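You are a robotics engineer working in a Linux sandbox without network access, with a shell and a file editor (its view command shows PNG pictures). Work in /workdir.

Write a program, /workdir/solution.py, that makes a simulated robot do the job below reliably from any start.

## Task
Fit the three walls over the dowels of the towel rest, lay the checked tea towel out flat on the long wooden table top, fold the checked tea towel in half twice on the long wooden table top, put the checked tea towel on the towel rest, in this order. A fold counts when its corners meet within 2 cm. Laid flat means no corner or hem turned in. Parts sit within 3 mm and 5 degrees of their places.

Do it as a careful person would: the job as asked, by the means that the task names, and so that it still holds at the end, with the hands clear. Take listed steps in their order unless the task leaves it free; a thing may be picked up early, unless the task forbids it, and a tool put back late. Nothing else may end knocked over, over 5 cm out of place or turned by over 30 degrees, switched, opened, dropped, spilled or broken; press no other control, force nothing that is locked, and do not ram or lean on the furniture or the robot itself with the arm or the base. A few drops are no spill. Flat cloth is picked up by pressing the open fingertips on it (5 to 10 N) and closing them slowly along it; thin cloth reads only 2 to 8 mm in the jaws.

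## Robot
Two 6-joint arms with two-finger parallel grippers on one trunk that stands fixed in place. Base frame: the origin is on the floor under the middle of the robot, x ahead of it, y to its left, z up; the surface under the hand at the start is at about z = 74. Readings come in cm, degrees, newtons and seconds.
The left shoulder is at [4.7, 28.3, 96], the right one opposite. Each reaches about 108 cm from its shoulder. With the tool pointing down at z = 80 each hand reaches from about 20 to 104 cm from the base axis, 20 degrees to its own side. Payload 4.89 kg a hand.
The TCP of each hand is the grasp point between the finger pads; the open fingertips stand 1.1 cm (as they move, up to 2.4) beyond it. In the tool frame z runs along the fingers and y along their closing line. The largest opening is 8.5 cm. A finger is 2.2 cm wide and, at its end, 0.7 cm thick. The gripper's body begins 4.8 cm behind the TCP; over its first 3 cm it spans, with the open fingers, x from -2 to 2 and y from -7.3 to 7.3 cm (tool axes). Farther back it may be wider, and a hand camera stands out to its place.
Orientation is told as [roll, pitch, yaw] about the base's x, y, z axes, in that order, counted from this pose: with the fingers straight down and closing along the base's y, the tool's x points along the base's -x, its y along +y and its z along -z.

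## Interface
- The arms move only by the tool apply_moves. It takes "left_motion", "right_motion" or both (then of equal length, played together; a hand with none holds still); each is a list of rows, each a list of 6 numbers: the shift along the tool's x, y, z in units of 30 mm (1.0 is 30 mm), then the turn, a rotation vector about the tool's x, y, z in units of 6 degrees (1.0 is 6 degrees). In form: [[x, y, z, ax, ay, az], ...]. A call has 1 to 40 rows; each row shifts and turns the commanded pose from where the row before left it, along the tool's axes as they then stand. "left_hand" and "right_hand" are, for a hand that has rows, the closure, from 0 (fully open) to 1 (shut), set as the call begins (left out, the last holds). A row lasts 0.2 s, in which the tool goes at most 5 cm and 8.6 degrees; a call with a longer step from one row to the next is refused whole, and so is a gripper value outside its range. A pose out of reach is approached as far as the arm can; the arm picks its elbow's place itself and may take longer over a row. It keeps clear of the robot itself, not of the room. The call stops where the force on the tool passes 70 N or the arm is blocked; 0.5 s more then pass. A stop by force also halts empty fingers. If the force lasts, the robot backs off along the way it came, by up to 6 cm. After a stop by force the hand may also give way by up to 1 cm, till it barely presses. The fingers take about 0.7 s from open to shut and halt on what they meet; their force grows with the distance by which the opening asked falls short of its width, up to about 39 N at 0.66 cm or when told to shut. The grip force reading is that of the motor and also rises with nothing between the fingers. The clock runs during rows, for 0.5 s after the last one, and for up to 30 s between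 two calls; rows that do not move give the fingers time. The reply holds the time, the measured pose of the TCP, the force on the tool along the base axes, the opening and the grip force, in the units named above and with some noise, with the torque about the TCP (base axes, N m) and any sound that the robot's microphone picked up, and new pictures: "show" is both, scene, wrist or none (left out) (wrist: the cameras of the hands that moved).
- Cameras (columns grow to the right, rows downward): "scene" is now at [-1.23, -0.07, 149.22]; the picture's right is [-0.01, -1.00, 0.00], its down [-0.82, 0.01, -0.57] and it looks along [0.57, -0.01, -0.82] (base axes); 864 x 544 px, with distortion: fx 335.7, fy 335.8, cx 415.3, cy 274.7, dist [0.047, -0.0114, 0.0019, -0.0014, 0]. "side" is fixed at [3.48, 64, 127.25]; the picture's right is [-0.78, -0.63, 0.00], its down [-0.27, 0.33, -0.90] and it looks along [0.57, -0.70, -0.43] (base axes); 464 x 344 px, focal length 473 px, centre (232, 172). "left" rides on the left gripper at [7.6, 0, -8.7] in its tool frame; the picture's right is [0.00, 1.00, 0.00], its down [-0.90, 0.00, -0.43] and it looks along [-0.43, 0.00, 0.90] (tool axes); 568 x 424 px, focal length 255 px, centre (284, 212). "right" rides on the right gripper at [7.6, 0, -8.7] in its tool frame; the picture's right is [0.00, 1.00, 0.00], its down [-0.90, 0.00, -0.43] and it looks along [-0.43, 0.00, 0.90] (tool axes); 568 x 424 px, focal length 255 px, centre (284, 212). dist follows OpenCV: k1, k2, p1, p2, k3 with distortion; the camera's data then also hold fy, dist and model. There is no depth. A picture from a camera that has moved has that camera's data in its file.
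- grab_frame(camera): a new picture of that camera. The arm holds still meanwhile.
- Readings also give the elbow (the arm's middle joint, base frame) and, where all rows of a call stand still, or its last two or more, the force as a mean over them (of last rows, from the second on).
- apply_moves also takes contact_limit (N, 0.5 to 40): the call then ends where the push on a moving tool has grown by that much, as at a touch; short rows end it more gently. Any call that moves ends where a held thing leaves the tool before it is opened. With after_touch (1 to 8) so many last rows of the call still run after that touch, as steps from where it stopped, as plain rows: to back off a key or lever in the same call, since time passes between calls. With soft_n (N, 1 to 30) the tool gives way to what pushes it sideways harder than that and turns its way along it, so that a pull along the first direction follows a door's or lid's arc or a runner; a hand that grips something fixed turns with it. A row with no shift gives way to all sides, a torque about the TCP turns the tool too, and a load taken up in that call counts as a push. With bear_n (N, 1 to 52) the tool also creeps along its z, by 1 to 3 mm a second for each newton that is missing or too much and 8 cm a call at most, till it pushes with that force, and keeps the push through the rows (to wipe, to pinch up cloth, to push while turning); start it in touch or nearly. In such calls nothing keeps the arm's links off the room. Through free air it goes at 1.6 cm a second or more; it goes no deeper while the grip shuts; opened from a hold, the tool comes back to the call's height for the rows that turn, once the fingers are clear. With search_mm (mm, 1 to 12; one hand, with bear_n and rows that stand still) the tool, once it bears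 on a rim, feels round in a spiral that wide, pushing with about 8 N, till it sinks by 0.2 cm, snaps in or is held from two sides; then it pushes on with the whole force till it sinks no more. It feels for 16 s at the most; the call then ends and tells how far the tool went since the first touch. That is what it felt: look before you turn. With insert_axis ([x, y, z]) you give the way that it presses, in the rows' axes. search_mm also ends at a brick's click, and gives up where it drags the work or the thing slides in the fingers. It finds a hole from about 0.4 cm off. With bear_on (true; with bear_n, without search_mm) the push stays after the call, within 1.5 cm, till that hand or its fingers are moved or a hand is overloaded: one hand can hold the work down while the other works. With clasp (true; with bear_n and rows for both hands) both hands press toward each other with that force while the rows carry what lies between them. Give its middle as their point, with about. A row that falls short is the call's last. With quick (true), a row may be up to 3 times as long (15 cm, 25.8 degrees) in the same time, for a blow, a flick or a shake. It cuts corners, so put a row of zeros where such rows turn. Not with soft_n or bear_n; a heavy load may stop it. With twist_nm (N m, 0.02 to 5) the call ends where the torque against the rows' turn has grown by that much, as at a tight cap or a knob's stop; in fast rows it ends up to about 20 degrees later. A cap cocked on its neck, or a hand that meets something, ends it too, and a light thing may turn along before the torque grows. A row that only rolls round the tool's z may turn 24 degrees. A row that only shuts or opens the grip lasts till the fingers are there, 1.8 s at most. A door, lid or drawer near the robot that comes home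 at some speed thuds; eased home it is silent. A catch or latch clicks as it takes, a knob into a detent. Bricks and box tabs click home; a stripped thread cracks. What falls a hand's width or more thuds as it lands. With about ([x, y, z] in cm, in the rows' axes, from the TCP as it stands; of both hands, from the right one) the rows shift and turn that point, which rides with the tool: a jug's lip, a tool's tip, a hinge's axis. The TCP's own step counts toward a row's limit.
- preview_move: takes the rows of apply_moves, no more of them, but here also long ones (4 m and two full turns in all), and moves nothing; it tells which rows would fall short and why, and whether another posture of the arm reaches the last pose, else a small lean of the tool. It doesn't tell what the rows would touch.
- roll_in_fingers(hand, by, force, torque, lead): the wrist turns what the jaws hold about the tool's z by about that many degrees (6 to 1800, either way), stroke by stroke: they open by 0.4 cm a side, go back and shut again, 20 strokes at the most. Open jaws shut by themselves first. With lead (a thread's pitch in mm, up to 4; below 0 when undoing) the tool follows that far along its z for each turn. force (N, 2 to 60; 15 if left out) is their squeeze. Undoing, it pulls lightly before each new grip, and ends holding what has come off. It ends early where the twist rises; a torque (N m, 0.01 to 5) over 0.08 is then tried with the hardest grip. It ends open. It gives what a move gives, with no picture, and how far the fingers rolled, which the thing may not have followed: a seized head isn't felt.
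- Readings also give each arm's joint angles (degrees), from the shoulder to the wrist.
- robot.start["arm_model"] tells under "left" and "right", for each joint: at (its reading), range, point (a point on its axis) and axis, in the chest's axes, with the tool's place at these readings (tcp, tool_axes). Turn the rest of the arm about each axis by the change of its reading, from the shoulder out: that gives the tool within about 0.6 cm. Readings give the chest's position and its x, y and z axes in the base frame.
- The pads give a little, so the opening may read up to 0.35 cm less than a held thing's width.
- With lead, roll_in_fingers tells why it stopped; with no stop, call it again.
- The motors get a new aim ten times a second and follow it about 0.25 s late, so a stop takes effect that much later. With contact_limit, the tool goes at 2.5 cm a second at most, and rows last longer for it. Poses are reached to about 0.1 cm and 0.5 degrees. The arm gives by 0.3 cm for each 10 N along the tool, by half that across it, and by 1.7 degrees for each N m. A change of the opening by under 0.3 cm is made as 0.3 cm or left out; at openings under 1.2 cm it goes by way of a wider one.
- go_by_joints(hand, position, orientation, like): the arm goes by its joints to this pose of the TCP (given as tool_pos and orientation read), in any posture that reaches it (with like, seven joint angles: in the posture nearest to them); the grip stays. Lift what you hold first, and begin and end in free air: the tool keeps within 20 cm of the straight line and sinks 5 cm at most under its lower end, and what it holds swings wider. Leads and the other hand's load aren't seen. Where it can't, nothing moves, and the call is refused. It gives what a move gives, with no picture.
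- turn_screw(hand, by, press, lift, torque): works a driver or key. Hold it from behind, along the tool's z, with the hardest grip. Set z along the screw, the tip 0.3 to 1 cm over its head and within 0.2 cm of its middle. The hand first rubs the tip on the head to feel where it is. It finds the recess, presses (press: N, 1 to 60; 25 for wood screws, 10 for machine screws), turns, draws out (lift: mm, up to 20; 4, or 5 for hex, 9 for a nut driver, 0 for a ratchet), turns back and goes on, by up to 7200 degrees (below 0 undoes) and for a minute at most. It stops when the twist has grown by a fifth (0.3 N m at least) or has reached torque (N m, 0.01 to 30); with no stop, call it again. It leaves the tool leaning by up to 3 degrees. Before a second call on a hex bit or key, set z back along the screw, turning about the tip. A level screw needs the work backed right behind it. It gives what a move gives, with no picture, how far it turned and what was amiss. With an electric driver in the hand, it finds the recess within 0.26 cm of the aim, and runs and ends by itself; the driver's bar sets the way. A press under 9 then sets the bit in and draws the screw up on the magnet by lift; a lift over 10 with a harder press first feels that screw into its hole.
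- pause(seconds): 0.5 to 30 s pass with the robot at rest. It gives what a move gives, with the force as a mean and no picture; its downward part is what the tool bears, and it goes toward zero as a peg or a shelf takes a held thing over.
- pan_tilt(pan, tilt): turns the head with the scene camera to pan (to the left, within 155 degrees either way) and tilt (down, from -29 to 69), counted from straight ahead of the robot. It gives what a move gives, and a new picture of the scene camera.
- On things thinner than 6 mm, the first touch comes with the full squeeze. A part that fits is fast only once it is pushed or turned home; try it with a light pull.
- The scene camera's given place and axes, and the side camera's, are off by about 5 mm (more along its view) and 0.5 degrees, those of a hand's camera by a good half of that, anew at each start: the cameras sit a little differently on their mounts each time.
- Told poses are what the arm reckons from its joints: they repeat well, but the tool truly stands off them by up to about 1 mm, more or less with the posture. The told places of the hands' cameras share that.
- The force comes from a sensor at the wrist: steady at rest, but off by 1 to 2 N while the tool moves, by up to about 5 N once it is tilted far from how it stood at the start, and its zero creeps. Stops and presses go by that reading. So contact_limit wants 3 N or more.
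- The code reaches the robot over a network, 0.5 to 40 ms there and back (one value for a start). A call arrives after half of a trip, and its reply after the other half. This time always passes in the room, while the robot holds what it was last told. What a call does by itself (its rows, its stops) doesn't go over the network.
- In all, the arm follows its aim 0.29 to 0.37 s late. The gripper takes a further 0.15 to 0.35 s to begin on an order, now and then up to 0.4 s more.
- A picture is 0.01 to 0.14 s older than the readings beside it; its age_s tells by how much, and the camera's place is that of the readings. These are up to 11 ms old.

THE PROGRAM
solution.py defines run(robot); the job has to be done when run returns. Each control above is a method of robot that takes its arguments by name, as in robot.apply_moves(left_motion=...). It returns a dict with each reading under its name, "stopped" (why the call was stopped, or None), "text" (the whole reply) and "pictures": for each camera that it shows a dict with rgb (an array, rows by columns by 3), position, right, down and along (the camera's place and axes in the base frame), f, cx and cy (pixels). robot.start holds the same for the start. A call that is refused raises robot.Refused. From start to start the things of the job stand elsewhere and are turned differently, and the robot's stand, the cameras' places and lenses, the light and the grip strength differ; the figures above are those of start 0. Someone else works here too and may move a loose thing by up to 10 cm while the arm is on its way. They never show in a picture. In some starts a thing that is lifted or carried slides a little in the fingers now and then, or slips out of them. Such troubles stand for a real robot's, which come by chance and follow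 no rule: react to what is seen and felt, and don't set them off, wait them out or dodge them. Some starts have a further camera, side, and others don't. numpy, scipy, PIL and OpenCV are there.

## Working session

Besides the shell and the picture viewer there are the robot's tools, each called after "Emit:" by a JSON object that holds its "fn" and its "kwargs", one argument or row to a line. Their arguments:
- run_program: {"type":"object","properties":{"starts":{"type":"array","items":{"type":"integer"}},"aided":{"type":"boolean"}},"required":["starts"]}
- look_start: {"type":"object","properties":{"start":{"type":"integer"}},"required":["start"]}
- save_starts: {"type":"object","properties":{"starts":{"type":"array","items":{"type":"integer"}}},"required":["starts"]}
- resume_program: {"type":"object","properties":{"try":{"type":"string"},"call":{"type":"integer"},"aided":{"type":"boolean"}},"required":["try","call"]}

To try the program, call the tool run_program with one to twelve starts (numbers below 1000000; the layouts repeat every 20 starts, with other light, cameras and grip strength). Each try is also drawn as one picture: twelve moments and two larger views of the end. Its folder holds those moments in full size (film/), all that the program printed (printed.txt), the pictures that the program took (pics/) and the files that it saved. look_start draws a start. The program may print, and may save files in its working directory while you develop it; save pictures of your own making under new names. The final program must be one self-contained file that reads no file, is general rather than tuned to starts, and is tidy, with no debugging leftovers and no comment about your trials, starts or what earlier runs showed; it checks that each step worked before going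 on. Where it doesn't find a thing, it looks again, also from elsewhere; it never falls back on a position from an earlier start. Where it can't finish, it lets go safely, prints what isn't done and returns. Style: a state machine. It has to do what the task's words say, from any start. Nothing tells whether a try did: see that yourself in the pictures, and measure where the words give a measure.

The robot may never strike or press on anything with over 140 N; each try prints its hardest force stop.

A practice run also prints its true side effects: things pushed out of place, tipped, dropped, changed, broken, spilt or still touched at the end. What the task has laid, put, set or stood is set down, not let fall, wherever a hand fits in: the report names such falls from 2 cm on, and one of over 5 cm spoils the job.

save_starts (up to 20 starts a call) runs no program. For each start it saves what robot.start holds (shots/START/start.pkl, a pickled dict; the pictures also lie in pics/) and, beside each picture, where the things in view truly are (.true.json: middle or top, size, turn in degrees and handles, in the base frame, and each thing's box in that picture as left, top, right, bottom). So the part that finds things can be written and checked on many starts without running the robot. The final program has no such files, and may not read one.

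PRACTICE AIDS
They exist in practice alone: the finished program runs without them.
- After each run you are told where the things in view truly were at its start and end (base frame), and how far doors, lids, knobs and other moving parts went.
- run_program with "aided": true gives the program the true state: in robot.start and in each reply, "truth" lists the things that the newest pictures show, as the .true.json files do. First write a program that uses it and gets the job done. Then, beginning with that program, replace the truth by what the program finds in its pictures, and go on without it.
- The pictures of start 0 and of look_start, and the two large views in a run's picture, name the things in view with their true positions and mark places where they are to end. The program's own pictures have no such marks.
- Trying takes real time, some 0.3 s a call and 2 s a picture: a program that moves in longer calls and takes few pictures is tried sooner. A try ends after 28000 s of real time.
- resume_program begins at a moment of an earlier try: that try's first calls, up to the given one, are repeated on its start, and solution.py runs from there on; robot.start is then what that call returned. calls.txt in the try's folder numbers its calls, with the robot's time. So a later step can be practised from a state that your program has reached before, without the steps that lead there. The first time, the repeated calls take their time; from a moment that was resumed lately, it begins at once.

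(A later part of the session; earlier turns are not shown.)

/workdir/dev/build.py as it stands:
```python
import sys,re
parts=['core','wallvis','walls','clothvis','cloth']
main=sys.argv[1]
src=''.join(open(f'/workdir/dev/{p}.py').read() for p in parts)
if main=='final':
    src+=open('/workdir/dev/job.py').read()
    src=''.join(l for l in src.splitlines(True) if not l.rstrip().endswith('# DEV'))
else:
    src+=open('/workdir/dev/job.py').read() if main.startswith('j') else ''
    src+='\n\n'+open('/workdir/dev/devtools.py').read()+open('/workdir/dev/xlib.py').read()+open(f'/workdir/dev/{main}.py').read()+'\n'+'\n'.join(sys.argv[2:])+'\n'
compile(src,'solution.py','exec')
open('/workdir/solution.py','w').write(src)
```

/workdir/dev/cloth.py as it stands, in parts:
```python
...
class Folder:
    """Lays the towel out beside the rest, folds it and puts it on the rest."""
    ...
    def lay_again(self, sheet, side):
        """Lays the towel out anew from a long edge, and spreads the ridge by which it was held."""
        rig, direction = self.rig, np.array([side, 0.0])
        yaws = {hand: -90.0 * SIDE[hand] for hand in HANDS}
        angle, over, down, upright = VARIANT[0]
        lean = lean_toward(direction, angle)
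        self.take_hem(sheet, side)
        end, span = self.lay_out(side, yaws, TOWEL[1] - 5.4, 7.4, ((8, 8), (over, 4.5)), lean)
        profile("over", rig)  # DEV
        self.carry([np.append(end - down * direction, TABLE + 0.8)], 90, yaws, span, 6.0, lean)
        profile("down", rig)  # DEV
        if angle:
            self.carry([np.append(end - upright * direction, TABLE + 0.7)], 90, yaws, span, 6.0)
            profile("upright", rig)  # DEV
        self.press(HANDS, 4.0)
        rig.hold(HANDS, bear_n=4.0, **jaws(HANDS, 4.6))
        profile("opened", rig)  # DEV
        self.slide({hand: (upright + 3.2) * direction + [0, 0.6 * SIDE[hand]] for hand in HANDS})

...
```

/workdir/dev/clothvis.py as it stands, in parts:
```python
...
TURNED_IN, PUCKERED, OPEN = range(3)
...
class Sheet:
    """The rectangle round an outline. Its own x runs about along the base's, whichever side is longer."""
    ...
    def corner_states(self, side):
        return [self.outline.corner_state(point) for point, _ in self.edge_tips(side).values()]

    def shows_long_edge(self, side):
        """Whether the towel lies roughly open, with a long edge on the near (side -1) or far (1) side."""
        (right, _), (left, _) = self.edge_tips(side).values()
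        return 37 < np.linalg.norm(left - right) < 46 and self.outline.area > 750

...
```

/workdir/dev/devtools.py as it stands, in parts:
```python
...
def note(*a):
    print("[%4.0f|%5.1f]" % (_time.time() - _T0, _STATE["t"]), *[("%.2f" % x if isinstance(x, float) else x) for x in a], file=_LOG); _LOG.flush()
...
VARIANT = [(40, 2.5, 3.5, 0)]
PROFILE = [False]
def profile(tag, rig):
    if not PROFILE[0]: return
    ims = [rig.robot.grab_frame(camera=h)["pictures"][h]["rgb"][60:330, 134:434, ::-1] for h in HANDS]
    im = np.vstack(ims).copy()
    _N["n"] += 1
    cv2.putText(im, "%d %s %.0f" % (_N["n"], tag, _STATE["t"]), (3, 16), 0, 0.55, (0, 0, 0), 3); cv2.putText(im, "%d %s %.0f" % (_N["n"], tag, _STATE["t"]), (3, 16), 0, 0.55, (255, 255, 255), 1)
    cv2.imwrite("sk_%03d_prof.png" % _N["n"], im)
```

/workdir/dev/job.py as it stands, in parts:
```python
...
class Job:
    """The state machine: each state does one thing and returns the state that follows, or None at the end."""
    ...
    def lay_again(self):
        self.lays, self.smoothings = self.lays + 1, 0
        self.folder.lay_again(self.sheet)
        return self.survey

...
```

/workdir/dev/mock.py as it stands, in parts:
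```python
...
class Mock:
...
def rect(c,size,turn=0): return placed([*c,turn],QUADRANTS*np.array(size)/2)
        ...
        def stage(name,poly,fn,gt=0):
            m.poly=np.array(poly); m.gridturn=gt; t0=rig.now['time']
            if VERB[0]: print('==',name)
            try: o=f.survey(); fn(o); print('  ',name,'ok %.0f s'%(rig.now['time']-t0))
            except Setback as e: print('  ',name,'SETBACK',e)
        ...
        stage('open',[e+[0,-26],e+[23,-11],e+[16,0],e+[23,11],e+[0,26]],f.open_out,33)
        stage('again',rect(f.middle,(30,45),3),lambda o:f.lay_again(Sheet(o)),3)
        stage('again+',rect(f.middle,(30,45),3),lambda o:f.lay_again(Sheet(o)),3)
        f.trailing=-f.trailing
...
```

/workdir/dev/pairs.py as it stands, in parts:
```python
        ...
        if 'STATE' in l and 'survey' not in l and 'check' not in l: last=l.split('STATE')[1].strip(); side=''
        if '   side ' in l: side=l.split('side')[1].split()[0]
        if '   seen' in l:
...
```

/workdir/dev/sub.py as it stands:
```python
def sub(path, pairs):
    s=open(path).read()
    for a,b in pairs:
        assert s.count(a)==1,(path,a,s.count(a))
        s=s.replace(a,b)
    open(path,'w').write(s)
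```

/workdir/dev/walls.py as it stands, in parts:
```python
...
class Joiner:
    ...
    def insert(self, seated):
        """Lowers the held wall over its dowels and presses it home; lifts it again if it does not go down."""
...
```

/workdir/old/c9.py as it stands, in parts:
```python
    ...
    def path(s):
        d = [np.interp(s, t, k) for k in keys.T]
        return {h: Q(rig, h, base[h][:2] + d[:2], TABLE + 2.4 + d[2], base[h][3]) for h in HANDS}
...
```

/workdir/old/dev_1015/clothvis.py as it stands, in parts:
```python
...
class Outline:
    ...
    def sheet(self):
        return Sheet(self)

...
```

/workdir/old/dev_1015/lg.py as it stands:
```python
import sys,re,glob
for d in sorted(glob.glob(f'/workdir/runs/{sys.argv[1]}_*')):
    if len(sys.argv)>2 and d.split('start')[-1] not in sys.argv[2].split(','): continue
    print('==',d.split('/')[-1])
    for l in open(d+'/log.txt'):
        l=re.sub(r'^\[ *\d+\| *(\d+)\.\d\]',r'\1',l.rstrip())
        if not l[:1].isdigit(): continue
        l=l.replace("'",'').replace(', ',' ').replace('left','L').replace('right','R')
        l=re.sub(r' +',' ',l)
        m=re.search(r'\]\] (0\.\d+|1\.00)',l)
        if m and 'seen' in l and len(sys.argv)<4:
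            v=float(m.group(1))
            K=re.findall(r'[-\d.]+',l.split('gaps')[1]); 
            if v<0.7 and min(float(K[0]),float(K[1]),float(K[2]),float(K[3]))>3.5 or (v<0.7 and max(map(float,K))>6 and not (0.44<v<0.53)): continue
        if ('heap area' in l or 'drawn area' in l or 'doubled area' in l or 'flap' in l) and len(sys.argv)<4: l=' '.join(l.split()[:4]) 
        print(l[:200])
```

```bash
cd /workdir && sed -i 's/profile("over"/sideview("over"/; s/profile("down"/sideview("down"/; s/profile("upright"/sideview("upright"/; s/profile("opened"/sideview("opened"/' dev/cloth.py && sed -i 's/^def profile(tag, rig):/def sideview(tag, rig):/' dev/devtools.py && python3 - <<'E'
import sys; sys.path.insert(0,'dev')
from sub import sub
sub('dev/job.py',[('''        self.lays, self.smoothings = self.lays + 1, 0
        self.folder.lay_again(self.sheet)
''','''        """Lays the towel out from its better long edge; the one that trailed last time is seldom the worse."""
        self.lays, self.smoothings = self.lays + 1, 0
        side = max((self.folder.trailing, -self.folder.trailing),
                   key=lambda side: (self.sheet.shows_long_edge(side), min(self.sheet.corner_states(side)) == OPEN))
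        note("   side", side, "trailing", self.folder.trailing, [self.sheet.corner_states(s) for s in (-1, 1)], VARIANT[0])  # DEV
        self.folder.lay_again(self.sheet, side)
''')])
sub('dev/mock.py',[("stage('again',rect(f.middle,(30,45),3),lambda o:f.lay_again(Sheet(o)),3)","PROFILE[0]=True\n        stage('again',rect(f.middle,(30,45),3),lambda o:f.lay_again(Sheet(o),-1),3)"),
("stage('again+',rect(f.middle,(30,45),3),lambda o:f.lay_again(Sheet(o)),3)","stage('again+',rect(f.middle,(30,45),3),lambda o:f.lay_again(Sheet(o),1),3)")])
E
cat > dev/j2.py <<'E'
TIME_LIMIT = 560
PROFILE[0] = True
VARIANTS = [(40, 2.5, 3.5, 0), (0, 1.5, 4.5, 4.5), (25, 2, 4, 3)]
_K = [0]
def _check_walls(self):
    self.folder = self.folder or Folder(self.rig, self.joiner.frame, self.joiner.edge)
    _K[0] = int(self.joiner.frame[1] * 10) % 3
    return self.survey
def _check_laid(self):
    self.after_survey = self.check_laid
    if self.sheet.shows_long_edge(-1) or self.sheet.shows_long_edge(1):
        VARIANT[0] = VARIANTS[_K[0] % 3]; _K[0] += 1
        return self.lay_again
    return self.draw_out
Job.check_walls = _check_walls; Job.check_laid = _check_laid
E
python3 dev/mock.py 0,10,1 && python3 dev/build.py j2 && python3 dev/mock.py 0 v | sed -n '/== again$/,/again ok/p' | cut -c1-200 | tail -22
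```

```text
0 edge 27.875 middle [51.67 21.75] rest [ 59.5 -20.5 -85. ]
   draw ok 31 s
   diag ok 54 s
   open ok 43 s
   again ok 47 s
   again+ ok 46 s
   smooth ok 29 s
   brush ok 34 s
   across ok 29 s
   along ok 40 s
   put ok 42 s
10 edge 49.575 middle [68.8  27.25] rest [ 80.9 -15.   84. ]
   draw ok 31 s
   diag ok 55 s
   open ok 40 s
   again ok 46 s
   again+ ok 45 s
   smooth ok 29 s
   brush ok 35 s
   across ok 30 s
   along ok 40 s
   put ok 43 s
1 edge 19.175 middle [49.8  26.05] rest [ 50.6 -16.2 -89. ]
   draw ok 31 s
   diag ok 54 s
   open ok 42 s
   again ok 45 s
   again+ ok 46 s
   smooth ok 29 s
   brush ok 34 s
   across ok 29 s
   along ok 41 s
   put ok 41 s
   141.4 [17, 17] [ 39.77  43.46  86.   -86.92   0.     0.  ] [41.87 -1.24 86.   93.08  0.    0.  ] {'right_hand': 0.0, 'left_hand': 0.0}
   143.3 [7, 7] [ 40.23  42.57  74.8  -86.71   0.     0.  ] [42.49 -0.33 74.8  92.92  0.    0.  ] {'right_hand': 0.47058823529411764, 'left_hand': 0.47058823529411764}
   145.2 [7, 7] [ 40.23  42.57  74.8  -86.71   0.     0.  ] [42.49 -0.33 74.8  92.92  0.    0.  ] {'bear_n': 7.0}
   145.9 [1, 1] [ 40.23  42.57  74.8  -86.71   0.     0.  ] [42.49 -0.33 74.8  92.92  0.    0.  ] {'bear_n': 7.0, 'right_hand': 0.7352941176470589, 'left_hand': 0.7352941176470589}
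   146.6 [1, 1] [ 40.23  42.57  74.8  -86.71   0.     0.  ] [42.49 -0.33 74.8  92.92  0.    0.  ] {'bear_n': 7.0, 'right_hand': 1.0, 'left_hand': 1.0}
   147.5 [2, 2] [ 40.23  42.57  76.8  -86.71   0.     0.  ] [42.49 -0.33 76.8  92.92  0.    0.  ] {'right_hand': 1.0, 'left_hand': 1.0}
   pinched 4.5 () [('right', 0.3, 0.1), ('left', 0.3, 0.1)]
   150.2 [11, 11] [ 48.88  41.25 103.2  -90.     0.     0.  ] [ 48.88   2.25 103.2   90.     0.     0.  ] {}
   154.5 [19, 19] [ 48.88  45.04 103.2  -90.     0.     0.  ] [ 48.88  -1.54 103.2   90.     0.     0.  ] {'contact_limit': 3}
   stretched 46.578947368421055 [0. 0. 0.] [0. 0. 0.]
   156.4 [7, 7] [ 48.88  45.04 103.2  -90.     0.     0.  ] [ 48.88  -1.54 103.2   90.     0.     0.  ] {'quick': True}
   159.1 [11, 11] [ 69.88  44.84 101.2  -90.     0.     0.  ] [ 69.88  -1.34 101.2   90.     0.     0.  ] {}
   160.2 [3, 3] [ 69.88  44.84 101.2  -90.     0.     0.  ] [ 69.88  -1.34 101.2   90.     0.     0.  ] {}
   165.3 [23, 23] [ 42.77  44.84  78.5  -90.     0.    40.  ] [42.77 -1.34 78.5  90.   -0.   40.  ] {}
   167.0 [6, 6] [ 43.77  44.84  74.8  -90.     0.    40.  ] [43.77 -1.34 74.8  90.   -0.   40.  ] {}
   169.1 [8, 8] [ 40.27  44.84  74.7  -90.     0.     0.  ] [40.27 -1.34 74.7  90.    0.    0.  ] {}
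   171.0 [7, 7] [ 40.27  44.84  74.7  -90.     0.     0.  ] [40.27 -1.34 74.7  90.    0.    0.  ] {'bear_n': 4.0}
   171.7 [1, 1] [ 40.27  44.84  74.7  -90.     0.     0.  ] [40.27 -1.34 74.7  90.    0.    0.  ] {'bear_n': 4.0, 'left_hand': 0.45882352941176474, 'right_hand': 0.45882352941176474}
   173.6 [7, 7] [ 37.07  45.44  74.7  -90.     0.     0.  ] [37.07 -1.94 74.7  90.    0.    0.  ] {'bear_n': 4.0}
   slid [0. 0. 7.] [0. 0. 7.]
   175.5 [7, 7] [ 37.07  45.44  83.7  -90.     0.     0.  ] [37.07 -1.94 83.7  90.    0.    0.  ] {}
   again ok 47 s
```

Emit:
{"fn": "run_program", "kwargs": {
  "starts": [101,104,105,107,111,112],
  "aided": true
}}

```text
start 101: the program ran to its end; ended at 602 s after 281 calls; force stops 0; side effects: none; picture: runs/045_start101/film.png
truly, at the start (base frame, cm): towel rest middle [50.6, -16.2, 75.5], turned -89.0 degrees; long wall middle [33.7, -23.0, 75.8], turned -84.0 degrees; short wall middle [27.5, -26.2, 75.8], turned -91.0 degrees; short wall middle [22.8, -29.7, 75.8], turned -90.0 degrees; checked tea towel middle [49.0, 15.9, 76.1], its own corners [[47.9, 25.1, 76.9], [43.0, 11.6, 74.1], [45.2, 6.5, 75.9], [58.1, 23.8, 74.1]], 23% lying open; long wooden table top top [54.0, 5.0, 74.0], turned 90.0 degrees; towel rest top [49.7, -16.2, 75.2], turned -89.0 degrees; towel rest leaflet middle [76.7, -14.4, 87.3], turned -87.0 degrees; descaler box middle [44.5, -53.0, 75.4], turned 0.0 degrees; sponge box middle [54.0, -60.5, 75.8], turned -90.0 degrees; scourer box middle [41.5, -61.5, 75.9], turned 0.0 degrees; glove box middle [31.0, -53.0, 75.3], turned 0.0 degrees
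truly, at the end (base frame, cm): towel rest middle [50.6, -16.2, 75.5], turned -89.0 degrees; long wall middle [33.7, -23.0, 75.8], turned -84.0 degrees; short wall middle [27.5, -26.2, 75.8], turned -91.0 degrees; short wall middle [22.8, -29.7, 75.8], turned -90.0 degrees; checked tea towel middle [52.4, 25.9, 74.4], its own corners [[43.2, 3.3, 74.1], [42.8, 47.5, 74.6], [61.2, 47.3, 74.1], [63.7, 5.5, 74.1]], 74% lying open; long wooden table top top [54.0, 5.0, 74.0], turned 90.0 degrees; towel rest top [49.7, -16.2, 75.2], turned -89.0 degrees; cutlery cup middle [53.5, 62.5, 78.3], turned -90.0 degrees; drying peg middle [53.5, 69.4, 77.4], turned -90.0 degrees; glass tier middle [39.0, 69.8, 76.1], turned -90.0 degrees; descaler box middle [44.5, -53.0, 75.4], turned 0.0 degrees; glove box middle [31.0, -53.0, 75.3], turned 0.0 degrees; drying peg middle [53.5, 75.2, 77.4], turned -90.0 degrees; scourer box middle [41.5, -61.5, 75.9], turned 0.0 degrees; sponge box middle [54.0, -60.5, 75.8], turned -90.0 degrees
truly, parts that move: brown carton left top flap turns from 90 (shut) to 0 (open) degrees: 0 at the start, 0 to 0 on the way, 0 at the end; brown carton left wall turns from 90 (shut) to 0 (open) degrees: 2 at the start, 2 to 2 on the way, 2 at the end; brown carton front top flap turns from 90 (shut) to 0 (open) degrees: 0 at the start, 0 to 0 on the way, 0 at the end
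Setback in double_over: the towel slipped out of the fingers
Not done: fitting the walls, laying the towel flat, the first fold, the second fold, putting the towel on the rest

start 104: the program ran to its end; ended at 573 s after 310 calls; force stops 0; side effects: none; picture: runs/045_start104/film.png
truly, at the start (base frame, cm): towel rest middle [60.0, -18.6, 75.5], turned -95.0 degrees; long wall middle [43.3, -18.4, 75.8], turned -89.0 degrees; short wall middle [39.3, -24.6, 75.8], turned -87.0 degrees; short wall middle [34.9, -26.0, 75.8], turned -91.0 degrees; checked tea towel middle [53.0, 12.2, 76.2], its own corners [[55.4, 22.2, 75.7], [47.4, 8.7, 74.1], [46.5, 6.3, 75.8], [63.0, 12.9, 74.1]], 22% lying open; long wooden table top top [64.0, 5.0, 74.0], turned 90.0 degrees; towel rest top [59.1, -18.5, 75.2], turned -95.0 degrees; towel rest leaflet middle [86.1, -18.6, 87.3], turned -87.0 degrees; descaler box middle [54.5, -53.0, 75.4], turned 0.0 degrees
truly, at the end (base frame, cm): towel rest middle [59.3, -26.0, 75.5], turned -97.0 degrees; long wall middle [43.3, -18.4, 75.8], turned -89.0 degrees; short wall middle [39.3, -24.6, 75.8], turned -87.0 degrees; short wall middle [34.9, -26.0, 75.8], turned -91.0 degrees; checked tea towel middle [46.5, 22.8, 74.2], its own corners [[58.4, -0.5, 74.1], [61.8, 43.7, 74.1], [35.4, 45.8, 74.1], [32.9, 2.6, 74.2]], 89% lying open; long wooden table top top [64.0, 5.0, 74.0], turned 90.0 degrees; towel rest top [58.4, -25.9, 75.2], turned -97.0 degrees; glove box middle [41.0, -53.0, 75.3], turned 0.0 degrees; glass tier middle [49.0, 69.8, 76.1], turned -90.0 degrees; cutlery cup middle [63.5, 62.5, 78.3], turned -90.0 degrees; descaler box middle [54.5, -53.0, 75.4], turned 0.0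 degrees; drying peg middle [63.5, 69.4, 77.4], turned -90.0 degrees; dish soap box middle [39.0, -61.5, 75.5], turned 0.0 degrees; scourer box middle [51.5, -61.5, 75.9], turned 0.0 degrees
truly, parts that move: brown carton left wall turns from 90 (shut) to 0 (open) degrees: 2 at the start, 2 to 2 on the way, 2 at the end; brown carton left bottom flap turns from 90 (shut) to 0 (open) degrees: 0 at the start, 0 to 0 on the way, 0 at the end; brown carton left top flap turns from 90 (shut) to 0 (open) degrees: 0 at the start, 0 to 0 on the way, 0 at the end
Not done: fitting the walls, laying the towel flat, the first fold, the second fold, putting the towel on the rest

start 105: the program ran to its end; ended at 601 s after 305 calls; force stops 0; side effects: none; picture: runs/045_start105/film.png
truly, at the start (base frame, cm): towel rest middle [59.7, -26.5, 75.5], turned -95.0 degrees; long wall middle [43.4, -17.5, 75.8], turned -88.0 degrees; short wall middle [38.2, -25.6, 75.8], turned -87.0 degrees; short wall middle [33.1, -18.6, 75.8], turned -85.0 degrees; checked tea towel middle [61.5, 21.9, 76.1], its own corners [[61.4, 31.2, 77.3], [55.7, 17.8, 74.1], [55.2, 15.8, 76.9], [70.0, 25.5, 74.1]], 23% lying open; long wooden table top top [64.0, 5.0, 74.0], turned 90.0 degrees; towel rest top [58.8, -26.4, 75.2], turned -95.0 degrees; descaler box middle [54.5, -53.0, 75.4], turned 0.0 degrees; glove box middle [41.0, -53.0, 75.3], turned 0.0 degrees; scourer box middle [51.5, -61.5, 75.9], turned 0.0 degrees; towel rest leaflet middle [86.3, -12.1, 87.3], turned -88.0 degrees; sponge box middle [64.0, -60.5, 75.8], turned -90.0 degrees; dish soap box middle [39.0, -61.5, 75.5], turned 0.0 degrees
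truly, at the end (base frame, cm): towel rest middle [59.7, -26.5, 75.5], turned -95.0 degrees; long wall middle [37.4, -18.9, 74.8], turned -70.0 degrees; short wall middle [36.4, -26.0, 75.8], turned -74.0 degrees; short wall middle [32.3, -18.8, 75.8], turned -81.0 degrees; checked tea towel middle [44.1, -1.2, 75.7], its own corners [[49.3, 11.2, 74.1], [48.2, 1.6, 74.1], [53.2, 5.0, 75.3], [48.3, -2.6, 74.4]], 19% lying open; long wooden table top top [64.0, 5.0, 74.0], turned 90.0 degrees; towel rest top [58.8, -26.4, 75.2], turned -95.0 degrees; glove box middle [41.0, -53.0, 75.3], turned 0.0 degrees; glass tier middle [49.0, 69.8, 76.1], turned -90.0 degrees; cutlery cup middle [63.5, 62.5, 78.3], turned -90.0 degrees; descaler box middle [54.5, -53.0, 75.4], turned 0.0 degrees; drying peg middle [63.5, 69.4, 77.4], turned -90.0 degrees; dish soap box middle [39.0, -61.5, 75.5], turned 0.0 degrees; scourer box middle [51.5, -61.5, 75.9], turned 0.0 degrees
truly, parts that move: brown carton left wall turns from 90 (shut) to 0 (open) degrees: 2 at the start, 2 to 2 on the way, 2 at the end; brown carton left top flap turns from 90 (shut) to 0 (open) degrees: 0 at the start, 0 to 0 on the way, 0 at the end; brown carton left bottom flap turns from 90 (shut) to 0 (open) degrees: 0 at the start, 0 to 0 on the way, 0 at the end
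Setback in lay_again: the left hand's move ended early: stopped in row 4 (right hand): the held thing left the tool; the commanded pose is now the measured one
Setback in lay_again: the towel slipped out of the fingers
Not done: fitting the walls, laying the towel flat, the first fold, the second fold, putting the towel on the rest

start 107: the program ran to its end; ended at 583 s after 281 calls; force stops 0; side effects: none; picture: runs/045_start107/film.png
truly, at the start (base frame, cm): towel rest middle [64.5, -20.5, 75.5], turned -94.0 degrees; long wall middle [48.1, -22.0, 75.8], turned -91.0 degrees; short wall middle [42.4, -23.1, 75.8], turned -91.0 degrees; short wall middle [37.8, -23.1, 75.8], turned -89.0 degrees; checked tea towel middle [67.9, 22.3, 76.0], its own corners [[64.0, 32.1, 76.2], [64.6, 15.9, 74.1], [65.5, 11.7, 76.1], [74.7, 29.6, 74.1]], 25% lying open; long wooden table top top [69.0, 5.0, 74.0], turned 90.0 degrees; towel rest top [63.6, -20.5, 75.2], turned -94.0 degrees; descaler box middle [59.5, -53.0, 75.4], turned 0.0 degrees; glove box middle [46.0, -53.0, 75.3], turned 0.0 degrees; scourer box middle [56.5, -61.5, 75.9], turned 0.0 degrees; sponge box middle [69.0, -60.5, 75.8], turned -90.0 degrees; dish soap box middle [44.0, -61.5, 75.5], turned 0.0 degrees
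truly, at the end (base frame, cm): towel rest middle [64.5, -20.5, 75.5], turned -94.0 degrees; long wall middle [48.1, -22.0, 75.8], turned -91.0 degrees; short wall middle [42.4, -23.1, 75.8], turned -91.0 degrees; short wall middle [37.8, -23.1, 75.8], turned -89.0 degrees; checked tea towel middle [47.9, 21.3, 74.4], its own corners [[61.6, 42.5, 74.6], [55.1, 0.3, 74.1], [40.2, -0.1, 74.2], [38.9, 43.8, 74.1]], 69% lying open; long wooden table top top [69.0, 5.0, 74.0], turned 90.0 degrees; towel rest top [63.6, -20.5, 75.2], turned -94.0 degrees; glove box middle [46.0, -53.0, 75.3], turned 0.0 degrees; glass tier middle [54.0, 69.8, 76.1], turned -90.0 degrees; cutlery cup middle [68.5, 62.5, 78.3], turned -90.0 degrees; descaler box middle [59.5, -53.0, 75.4], turned 0.0 degrees; dish soap box middle [44.0, -61.5, 75.5], turned 0.0 degrees
truly, parts that move: brown carton left bottom flap turns from 90 (shut) to 0 (open) degrees: 0 at the start, 0 to 0 on the way, 0 at the end; brown carton left wall turns from 90 (shut) to 0 (open) degrees: 2 at the start, 2 to 2 on the way, 2 at the end; brown carton front bottom flap turns from 90 (shut) to 0 (open) degrees: 0 at the start, 0 to 0 on the way, 0 at the end; brown carton left top flap turns from 90 (shut) to 0 (open) degrees: 0 at the start, 0 to 0 on the way, 0 at the end
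Not done: fitting the walls, laying the towel flat, the first fold, the second fold, putting the towel on the rest

start 111: the program ran to its end; ended at 576 s after 302 calls; force stops 0; side effects: none; picture: runs/045_start111/film.png
truly, at the start (base frame, cm): towel rest middle [60.7, -20.4, 75.5], turned -84.0 degrees; long wall middle [44.2, -25.7, 75.8], turned -90.0 degrees; short wall middle [38.4, -22.4, 75.8], turned -91.0 degrees; short wall middle [34.1, -27.8, 75.8], turned -86.0 degrees; checked tea towel middle [59.7, 24.8, 76.1], its own corners [[57.8, 35.4, 76.0], [51.6, 19.5, 74.2], [56.4, 17.5, 77.8], [67.0, 31.1, 74.1]], 25% lying open; long wooden table top top [64.0, 5.0, 74.0], turned 90.0 degrees; towel rest top [59.8, -20.5, 75.2], turned -84.0 degrees; descaler box middle [54.5, -53.0, 75.4], turned 0.0 degrees; glove box middle [41.0, -53.0, 75.3], turned 0.0 degrees; scourer box middle [51.5, -61.5, 75.9], turned 0.0 degrees; sponge box middle [64.0, -60.5, 75.8], turned -90.0 degrees; towel rest leaflet middle [86.1, -22.9, 87.3], turned -89.0 degrees; dish soap box middle [39.0, -61.5, 75.5], turned 0.0 degrees
truly, at the end (base frame, cm): towel rest middle [60.7, -20.4, 75.5], turned -84.0 degrees; long wall middle [44.2, -25.7, 75.8], turned -90.0 degrees; short wall middle [38.4, -22.4, 75.8], turned -91.0 degrees; short wall middle [34.1, -27.8, 75.8], turned -86.0 degrees; checked tea towel middle [54.6, 23.8, 76.1], its own corners [[52.6, 18.3, 76.8], [50.7, 20.4, 74.1], [53.4, 21.2, 74.1], [57.4, 22.3, 77.3]], 18% lying open; long wooden table top top [64.0, 5.0, 74.0], turned 90.0 degrees; towel rest top [59.8, -20.5, 75.2], turned -84.0 degrees; glove box middle [41.0, -53.0, 75.3], turned 0.0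 degrees; glass tier middle [49.0, 69.8, 76.1], turned -90.0 degrees; cutlery cup middle [63.5, 62.5, 78.3], turned -90.0 degrees; descaler box middle [54.5, -53.0, 75.4], turned 0.0 degrees; drying peg middle [63.5, 69.4, 77.4], turned -90.0 degrees; dish soap box middle [39.0, -61.5, 75.5], turned 0.0 degrees; scourer box middle [51.5, -61.5, 75.9], turned 0.0 degrees
truly, parts that move: brown carton left wall turns from 90 (shut) to 0 (open) degrees: 2 at the start, 2 to 2 on the way, 2 at the end; brown carton left bottom flap turns from 90 (shut) to 0 (open) degrees: 0 at the start, 0 to 0 on the way, 0 at the end; brown carton left top flap turns from 90 (shut) to 0 (open) degrees: 0 at the start, 0 to 0 on the way, 0 at the end
Setback in lay_again: the towel slipped out of the fingers
Not done: fitting the walls, laying the towel flat, the first fold, the second fold, putting the towel on the rest

start 112: the program ran to its end; ended at 592 s after 319 calls; force stops 0; side effects: none; picture: runs/045_start112/film.png
truly, at the start (base frame, cm): towel rest middle [55.6, -27.5, 75.5], turned -88.0 degrees; long wall middle [38.4, -32.8, 75.8], turned 92.0 degrees; short wall middle [33.8, -27.6, 75.8], turned -94.0 degrees; short wall middle [27.8, -22.8, 75.8], turned 87.0 degrees; checked tea towel middle [47.1, 10.7, 76.0], its own corners [[46.2, 21.0, 75.6], [37.7, 5.2, 74.3], [42.8, 2.1, 76.9], [57.8, 16.5, 74.1]], 26% lying open; long wooden table top top [59.0, 0.0, 74.0], turned 90.0 degrees; towel rest top [54.7, -27.5, 75.2], turned -88.0 degrees; towel rest leaflet middle [80.9, -18.1, 87.3], turned -90.0 degrees; descaler box middle [49.5, -58.0, 75.4], turned 0.0 degrees; sponge box middle [59.0, -65.5, 75.8], turned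 -90.0 degrees; glove box middle [36.0, -58.0, 75.3], turned 0.0 degrees; scourer box middle [46.5, -66.5, 75.9], turned 0.0 degrees; dish soap box middle [34.0, -66.5, 75.5], turned 0.0 degrees
truly, at the end (base frame, cm): towel rest middle [55.6, -27.5, 75.5], turned -88.0 degrees; long wall middle [38.4, -32.8, 75.8], turned 92.0 degrees; short wall middle [33.8, -27.6, 75.8], turned -94.0 degrees; short wall middle [27.8, -22.8, 75.8], turned 87.0 degrees; checked tea towel middle [42.8, 15.0, 74.3], its own corners [[54.9, -7.8, 74.1], [56.4, 36.8, 74.8], [32.9, 37.4, 74.1], [32.0, -6.5, 74.2]], 80% lying open; long wooden table top top [59.0, 0.0, 74.0], turned 90.0 degrees; towel rest top [54.7, -27.5, 75.2], turned -88.0 degrees; cutlery cup middle [58.5, 57.5, 78.3], turned -90.0 degrees; glass tier middle [44.0, 64.8, 76.1], turned -90.0 degrees; drying peg middle [58.5, 64.4, 77.4], turned -90.0 degrees; drying peg middle [58.5, 70.2, 77.4], turned -90.0 degrees; glove box middle [36.0, -58.0, 75.3], turned 0.0 degrees; descaler box middle [49.5, -58.0, 75.4], turned 0.0 degrees; drying peg middle [58.5, 76.0, 77.4], turned -90.0 degrees
truly, parts that move: brown carton left top flap turns from 90 (shut) to 0 (open) degrees: 0 at the start, 0 to 0 on the way, 0 at the end; brown carton left wall turns from 90 (shut) to 0 (open) degrees: 2 at the start, 2 to 2 on the way, 2 at the end; brown carton left bottom flap turns from 90 (shut) to 0 (open) degrees: 0 at the start, 0 to 0 on the way, 0 at the end; brown carton front top flap turns from 90 (shut) to 0 (open) degrees: 0 at the start, 0 to 0 on the way, 0 at the end
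Not done: fitting the walls, laying the towel flat, the first fold, the second fold, putting the towel on the rest
```

```bash
cd /workdir && python3 dev/lg.py 045 | cut -c1-220 && python3 - <<'E'
import re
s=open('/workdir/dev/pairs.py').read()
s=s.replace("side=l.split('side')[1].split()[0]","side=l.split('side')[1].split()[0]+' '+(l.split(']] ')[-1][:4] if ']] ' in l else '')")
open('/workdir/dev/pairs.py','w').write(s)
E
python3 dev/pairs.py 045 lay_again
```

```text
== 045_start101
62 _check_walls | open 0.23 | 19.4x18.3 d6.6 a282
66 _check_laid
66 draw_out | pL0.32 | open 0.27 | 30.7x14.6 d4.2 a343
104 double_over | pL0.36 | pR0.32 | span 43.92 | open 0.39 | 15.7x42.3 d8.1 a477
175 _check_laid
175 draw_out | phL0.44 | open 0.28 | 12.2x32.7 d1.8
210 double_over | pL0.32 | pR0.32 | span 44.65
258 SETBACK double_over the towel slipped out of the fingers | open 0.19 | 18.8x15.6 d6.6 a221
279 _check_laid
279 draw_out | pL0.32 | open 0.33 | 14.8x35.6 d4.9 a400
315 double_over | pL0.4 | pR0.72 | span 42.77 | open 0.36 gaps [1.7, 2.1] | 13.1x44.2 d4.9 a426
386 _check_laid
386 draw_out | pL0.24 | open 0.36 | 16.8x34.5 d6.6 a454
421 double_over | pL0.32 | phR0.24 | span 53.47 | open 0.57 | 21.8x47.9 d11.8 a698
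491 open_out | flap 33.37999 22.61 | phL0.28 R0.24 | span 39.75 | open 0.88 | 27.5x42.9 d2.8 a1121
544 _check_laid
544 lay_again | side 1 trailing -1 [[0 0] [2 2]] (0 1.5 4.5 4.5) | pR0.28 L0.24 | span 42.74 | slid [-1.5 -1.7 3.8] [-3.1 1. 5.8]
594 give_up
600 clear_hands
== 045_start104
61 _check_walls | open 0.22 | 16.4x20.5 d4.0 a266
66 _check_laid
66 draw_out | pL0.36 | open 0.29 | 15.5x28.2 d4.3 a360
99 double_over | pL0.25 | phR0.44 | span 51.97 | open 0.59 | 21.5x48.3 d11.1 a707
173 open_out | flap -31.973358 23.06 | phL0.0 R0.4 | pL0.29 | span 35.91 | open 0.79 | 27.6x39.7 d4.3 a983
232 _check_laid
232 lay_again | side 1 trailing -1 [[0 2] [2 1]] (25 2 4 3) | pR0.21 L0.25 | span 42.99 | slid [-1.6 -0.8 4.6] [-0.2 2. 4. ] | open 0.76 | 22.2x44.5 d1.1
291 _check_laid
291 lay_again | side -1 trailing -1 [[2 2] [0 1]] (40 2.5 3.5 0) | pR0.25 L0.29 | span 43.12 | slid [ 2.2 -1.2 5.4] [2.8 0.5 2.5] | open 0.84 | 25.2x44.5 d2.2 a1087
346 _check_laid
346 lay_again | side 1 trailing 1 [[0 2] [2 2]] (0 1.5 4.5 4.5) | pR0.25 L0.25 | span 42.74 | slid [-1.2 -2. 3.9] [-1.5 2.7 3.5] | open 0.76 | 22.0x44.6 d0.7
395 _check_laid
395 lay_again | side -1 trailing -1 [[2 2] [2 2]] (25 2 4 3) | pR0.25 L0.32 | span 42.50 | slid [1.9 0.1 3.3] [ 2.1 -0.5 3.4] | open 0.83 | 25.3x44.6 d2.2 a1064
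452 _check_laid
452 lay_again | side 1 trailing 1 [[2 0] [2 2]] (40 2.5 3.5 0) | pR0.21 L0.0 | pL0.25 | span 43.17 | slid [-0.8 0.7 3.5] [-1.3 -0.2 6. ] | open 0.89 | 28.0x44.4 d4.6 a1134
519 _check_laid
519 lay_again | side -1 trailing -1 [[2 2] [2 2]] (0 1.5 4.5 4.5) | pR0.21 L0.25 | span 42.57 | slid [2.3 0.2 4.3] [ 2.4 -0.4 5.4]
566 give_up
571 clear_hands
== 045_start105
62 _check_walls | open 0.23 | 18.2x18.8 d6.1 a258
67 _check_laid
67 draw_out | pL0.21 | open 0.25 | 13.9x31.9 d6.8 a300
106 double_over | pL0.29 | pR0.4 | span 44.97 | open 0.56 | 22.1x45.5 d9.6 a694
184 open_out | flap -28.785576 21.55 | pL0.36 R0.32 | span 38.89 | open 0.82 | 26.9x40.9 d3.0 a1029
230 _check_laid
230 lay_again | side -1 trailing -1 [[0 2] [1 1]] (25 2 4 3) | pR0.32 L0.25 | span 41.20 | slid [ 1.8 -1.2 4.8] [1.9 1.6 2.3] | short L [ 38.55 36.74 81.09 -89.8 0.4 -0.1 ] [ 38.63 36.76 85.3 -89.8 0.3 -0.2 ]
276 SETBACK lay_again the L hands move ended early: stopped in row 4 (R hand): the held thing L the tool; the commanded pose is now th | open 0.83 | 24.8x44.2 d1.9
286 _check_laid
286 lay_again | side 1 trailing 1 [[0 2] [2 2]] (40 2.5 3.5 0) | pR0.25 L0.08 | pL0.25 | span 42.74 | slid [-1.8 -2.5 4.4] [-2.2 2.7 4.3] | open 0.93 | 28.1x44.2 d4.9 a1172
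353 _check_laid
353 lay_again | side 1 trailing -1 [[2 0] [2 2]] (0 1.5 4.5 4.5) | pR0.29 L0.36 | span 42.17 | slid [-1.8 -0.1 3.6] [-2. 1.4 5. ] | open 0.82 | 23.9x44.6 d2.5 a1018
408 _check_laid
408 lay_again | side -1 trailing -1 [[2 0] [0 0]] (25 2 4 3) | pR0.21 L0.25 | span 42.87 | slid [ 1.8 -0.5 3.2] [2.2 0.8 3. ] | open 0.89 | 27.1x44.5 d4.1 a1119
461 _check_laid
461 lay_again | side 1 trailing 1 [[2 0] [2 2]] (40 2.5 3.5 0) | pR0.29 L0.21 | span 42.87 | slid [-1.5 -2.2 4.2] [-2.2 3.2 3.9] | open 1.00 | 29.0x44.5 d1.8
516 _check_laid
516 lay_again | side -1 trailing -1 [[2 2] [0 2]] (0 1.5 4.5 4.5) | pR0.21 L0.21 | span 45.18
538 SETBACK lay_again the towel slipped out of the fingers | open 0.23 | 16.4x21.3 d3.9 a262
559 _check_laid
559 draw_out | pL0.8
593 give_up
599 clear_hands
== 045_start107
63 _check_walls | open 0.25 | 18.6x21.4 d7.1 a304
68 _check_laid
68 draw_out | pL0.2 | open 0.35 | 17.0x32.8 d8.4 a424
109 double_over | pL0.09 | pL0.29 | pR0.32 | span 44.12 | open 0.48 | 22.4x42.5 d14.6 a578
197 _check_laid
197 draw_out | pL0.35 | open 0.41 | 19.9x36.7 d9.4 a516
236 double_over | pL0.23 | pR0.17 | span 47.45 | open 0.57 | 21.0x47.2 d10.5 a684
315 open_out | flap -19.172997 19.77 | pL0.29 R0.23 | span 39.91 | open 0.89 | 27.3x43.8 d2.9 a1117
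362 _check_laid
362 lay_again | side -1 trailing -1 [[2 2] [2 2]] (40 2.5 3.5 0) | pR0.2 L0.23 | span 42.60 | slid [ 1.1 -0.5 3.1] [2.1 0.2 4.5] | open 0.89 | 28.2x44.2 d4.7 a1122
416 _check_laid
416 lay_again | side -1 trailing 1 [[2 2] [0 2]] (0 1.5 4.5 4.5) | pR0.29 L0.23 | span 42.60 | slid [ 0.8 -2.4 3.3] [2. 2.2 4.7] | open 0.79 | 24.3x44.4 d2.5 a1019
472 _check_laid
472 lay_again | side -1 trailing 1 [[2 2] [0 2]] (25 2 4 3) | pR0.84 L0.29 | span 43.13 | slid [ 1.1 -0.8 3.1] [1.2 0.2 4.6] | open 0.79 | 22.8x44.4 d2.1 a986
528 _check_laid
528 lay_again | side -1 trailing 1 [[2 2] [0 2]] (40 2.5 3.5 0) | pR0.29 L0.29 | span 42.84 | slid [ 1. -0.8 2.9] [1.3 0.9 4.4]
575 give_up
581 clear_hands
== 045_start111
63 _check_walls | open 0.25 | 19.2x21.2 d6.5 a308
67 _check_laid
67 draw_out | pL0.38 | open 0.29 | 16.1x34.2 d10.1 a340
103 double_over | phL0.24 | pR0.28 | span 53.04 | open 0.56 | 21.4x46.1 d10.1 a664
177 open_out | flap 31.869217 21.37 | phL0.35 R0.07 | pR0.28 | span 37.66 | open 0.85 | 28.4x41.4 d4.9 a1084
240 _check_laid
240 lay_again | side -1 trailing -1 [[2 2] [2 2]] (25 2 4 3) | pR0.17 L0.21 | span 42.07 | slid [ 2.2 -1.3 5.3] [ 1.2 -0.8 4.6] | open 0.81 | 25.3x43.7 d3.5 a1032
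295 _check_laid
295 lay_again | side 1 trailing 1 [[0 2] [2 1]] (40 2.5 3.5 0) | pR0.28 L0.0 | pL0.28 | span 41.45 | slid [-1. -0.9 1.6] [-0.8 0.4 4.5] | open 0.87 | 25.5x43.7 d1.6
366 _check_laid
366 lay_again | side -1 trailing -1 [[2 2] [2 0]] (0 1.5 4.5 4.5) | pR0.21 L0.28 | span 42.60 | slid [ 1.9 -0.1 3.3] [1.7 0.3 3.7] | open 0.84 | 26.1x44.0 d3.2 a1071
422 _check_laid
422 lay_again | side 1 trailing 1 [[0 2] [2 0]] (25 2 4 3) | pR0.17 L0.21 | span 42.00 | slid [-1. -1. 5.4] [-1.3 0.2 3.3] | open 0.78 | 24.4x44.5 d3.7 a981
475 _check_laid
475 lay_again | side -1 trailing -1 [[2 2] [2 0]] (40 2.5 3.5 0) | pR0.28 L0.24 | span 43.52 | slid [ 1.4 -0.4 3. ] [1.6 0.5 1.5] | open 0.84 | 26.0x44.2 d4.7 a1070
531 _check_laid
531 lay_again | side -1 trailing 1 [[2 2] [2 0]] (0 1.5 4.5 4.5) | pR0.32 L0.21 | span 44.82
555 SETBACK lay_again the towel slipped out of the fingers
569 give_up
574 clear_hands
== 045_start112
60 _check_walls | open 0.26 | 21.2x19.8 d7.1 a322
65 _check_laid
65 draw_out | pL0.29 | open 0.32 | 15.5x31.3 d4.8 a403
102 double_over | pL0.29 | pR0.29 | span 53.20 | open 0.57 | 21.9x47.5 d11.4 a698
176 open_out | flap -36.321808 22.10 | phL0.24 R0.29 | span 37.51 | open 0.86 | 29.3x41.1 d7.2 a1098
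227 _check_laid
227 lay_again | side -1 trailing -1 [[0 2] [1 2]] (40 2.5 3.5 0) | pR0.43 L0.0 | pL0.24 | span 42.79 | slid [ 1.8 -2. 5.6] [ 1.4 -0.2 4.9] | open 0.77 | 22.8x44.5 d2.0 a983
291 _check_laid
291 lay_again | side 1 trailing 1 [[0 2] [2 2]] (0 1.5 4.5 4.5) | pR0.29 L0.29 | span 43.13 | slid [-1.6 -3.3 4.5] [-2.5 1.9 3.8] | open 0.79 | 23.2x45.0 d1.3
345 _check_laid
345 lay_again | side -1 trailing -1 [[2 2] [2 2]] (25 2 4 3) | pR0.24 L0.2 | span 42.52 | slid [ 1.6 -0.8 2.2] [0.4 0.2 3.9] | open 0.76 | 22.1x44.6 d0.8
399 _check_laid
399 lay_again | side 1 trailing 1 [[2 2] [2 2]] (40 2.5 3.5 0) | pR0.16 L0.2 | pR0.29 | span 42.19 | slid [-2. -0.6 4.8] [-2.1 0.6 2. ] | open 0.80 | 25.0x44.5 d3.7 a1014
468 _check_laid
468 lay_again | side -1 trailing -1 [[2 2] [2 0]] (0 1.5 4.5 4.5) | pR0.29 L0.0 | pL0.29 | span 42.76 | slid [ 1.9 -3. 3.6] [0.3 1.4 4.1] | open 0.74 | 21.9x44.4 d0.7
540 _check_laid
540 lay_again | side -1 trailing 1 [[2 2] [2 0]] (25 2 4 3) | pR0.24 L0.2 | span 42.53 | slid [ 1.1 -1.4 2.8] [0.5 0.5 3.4]
584 give_up
590 clear_hands
22
```

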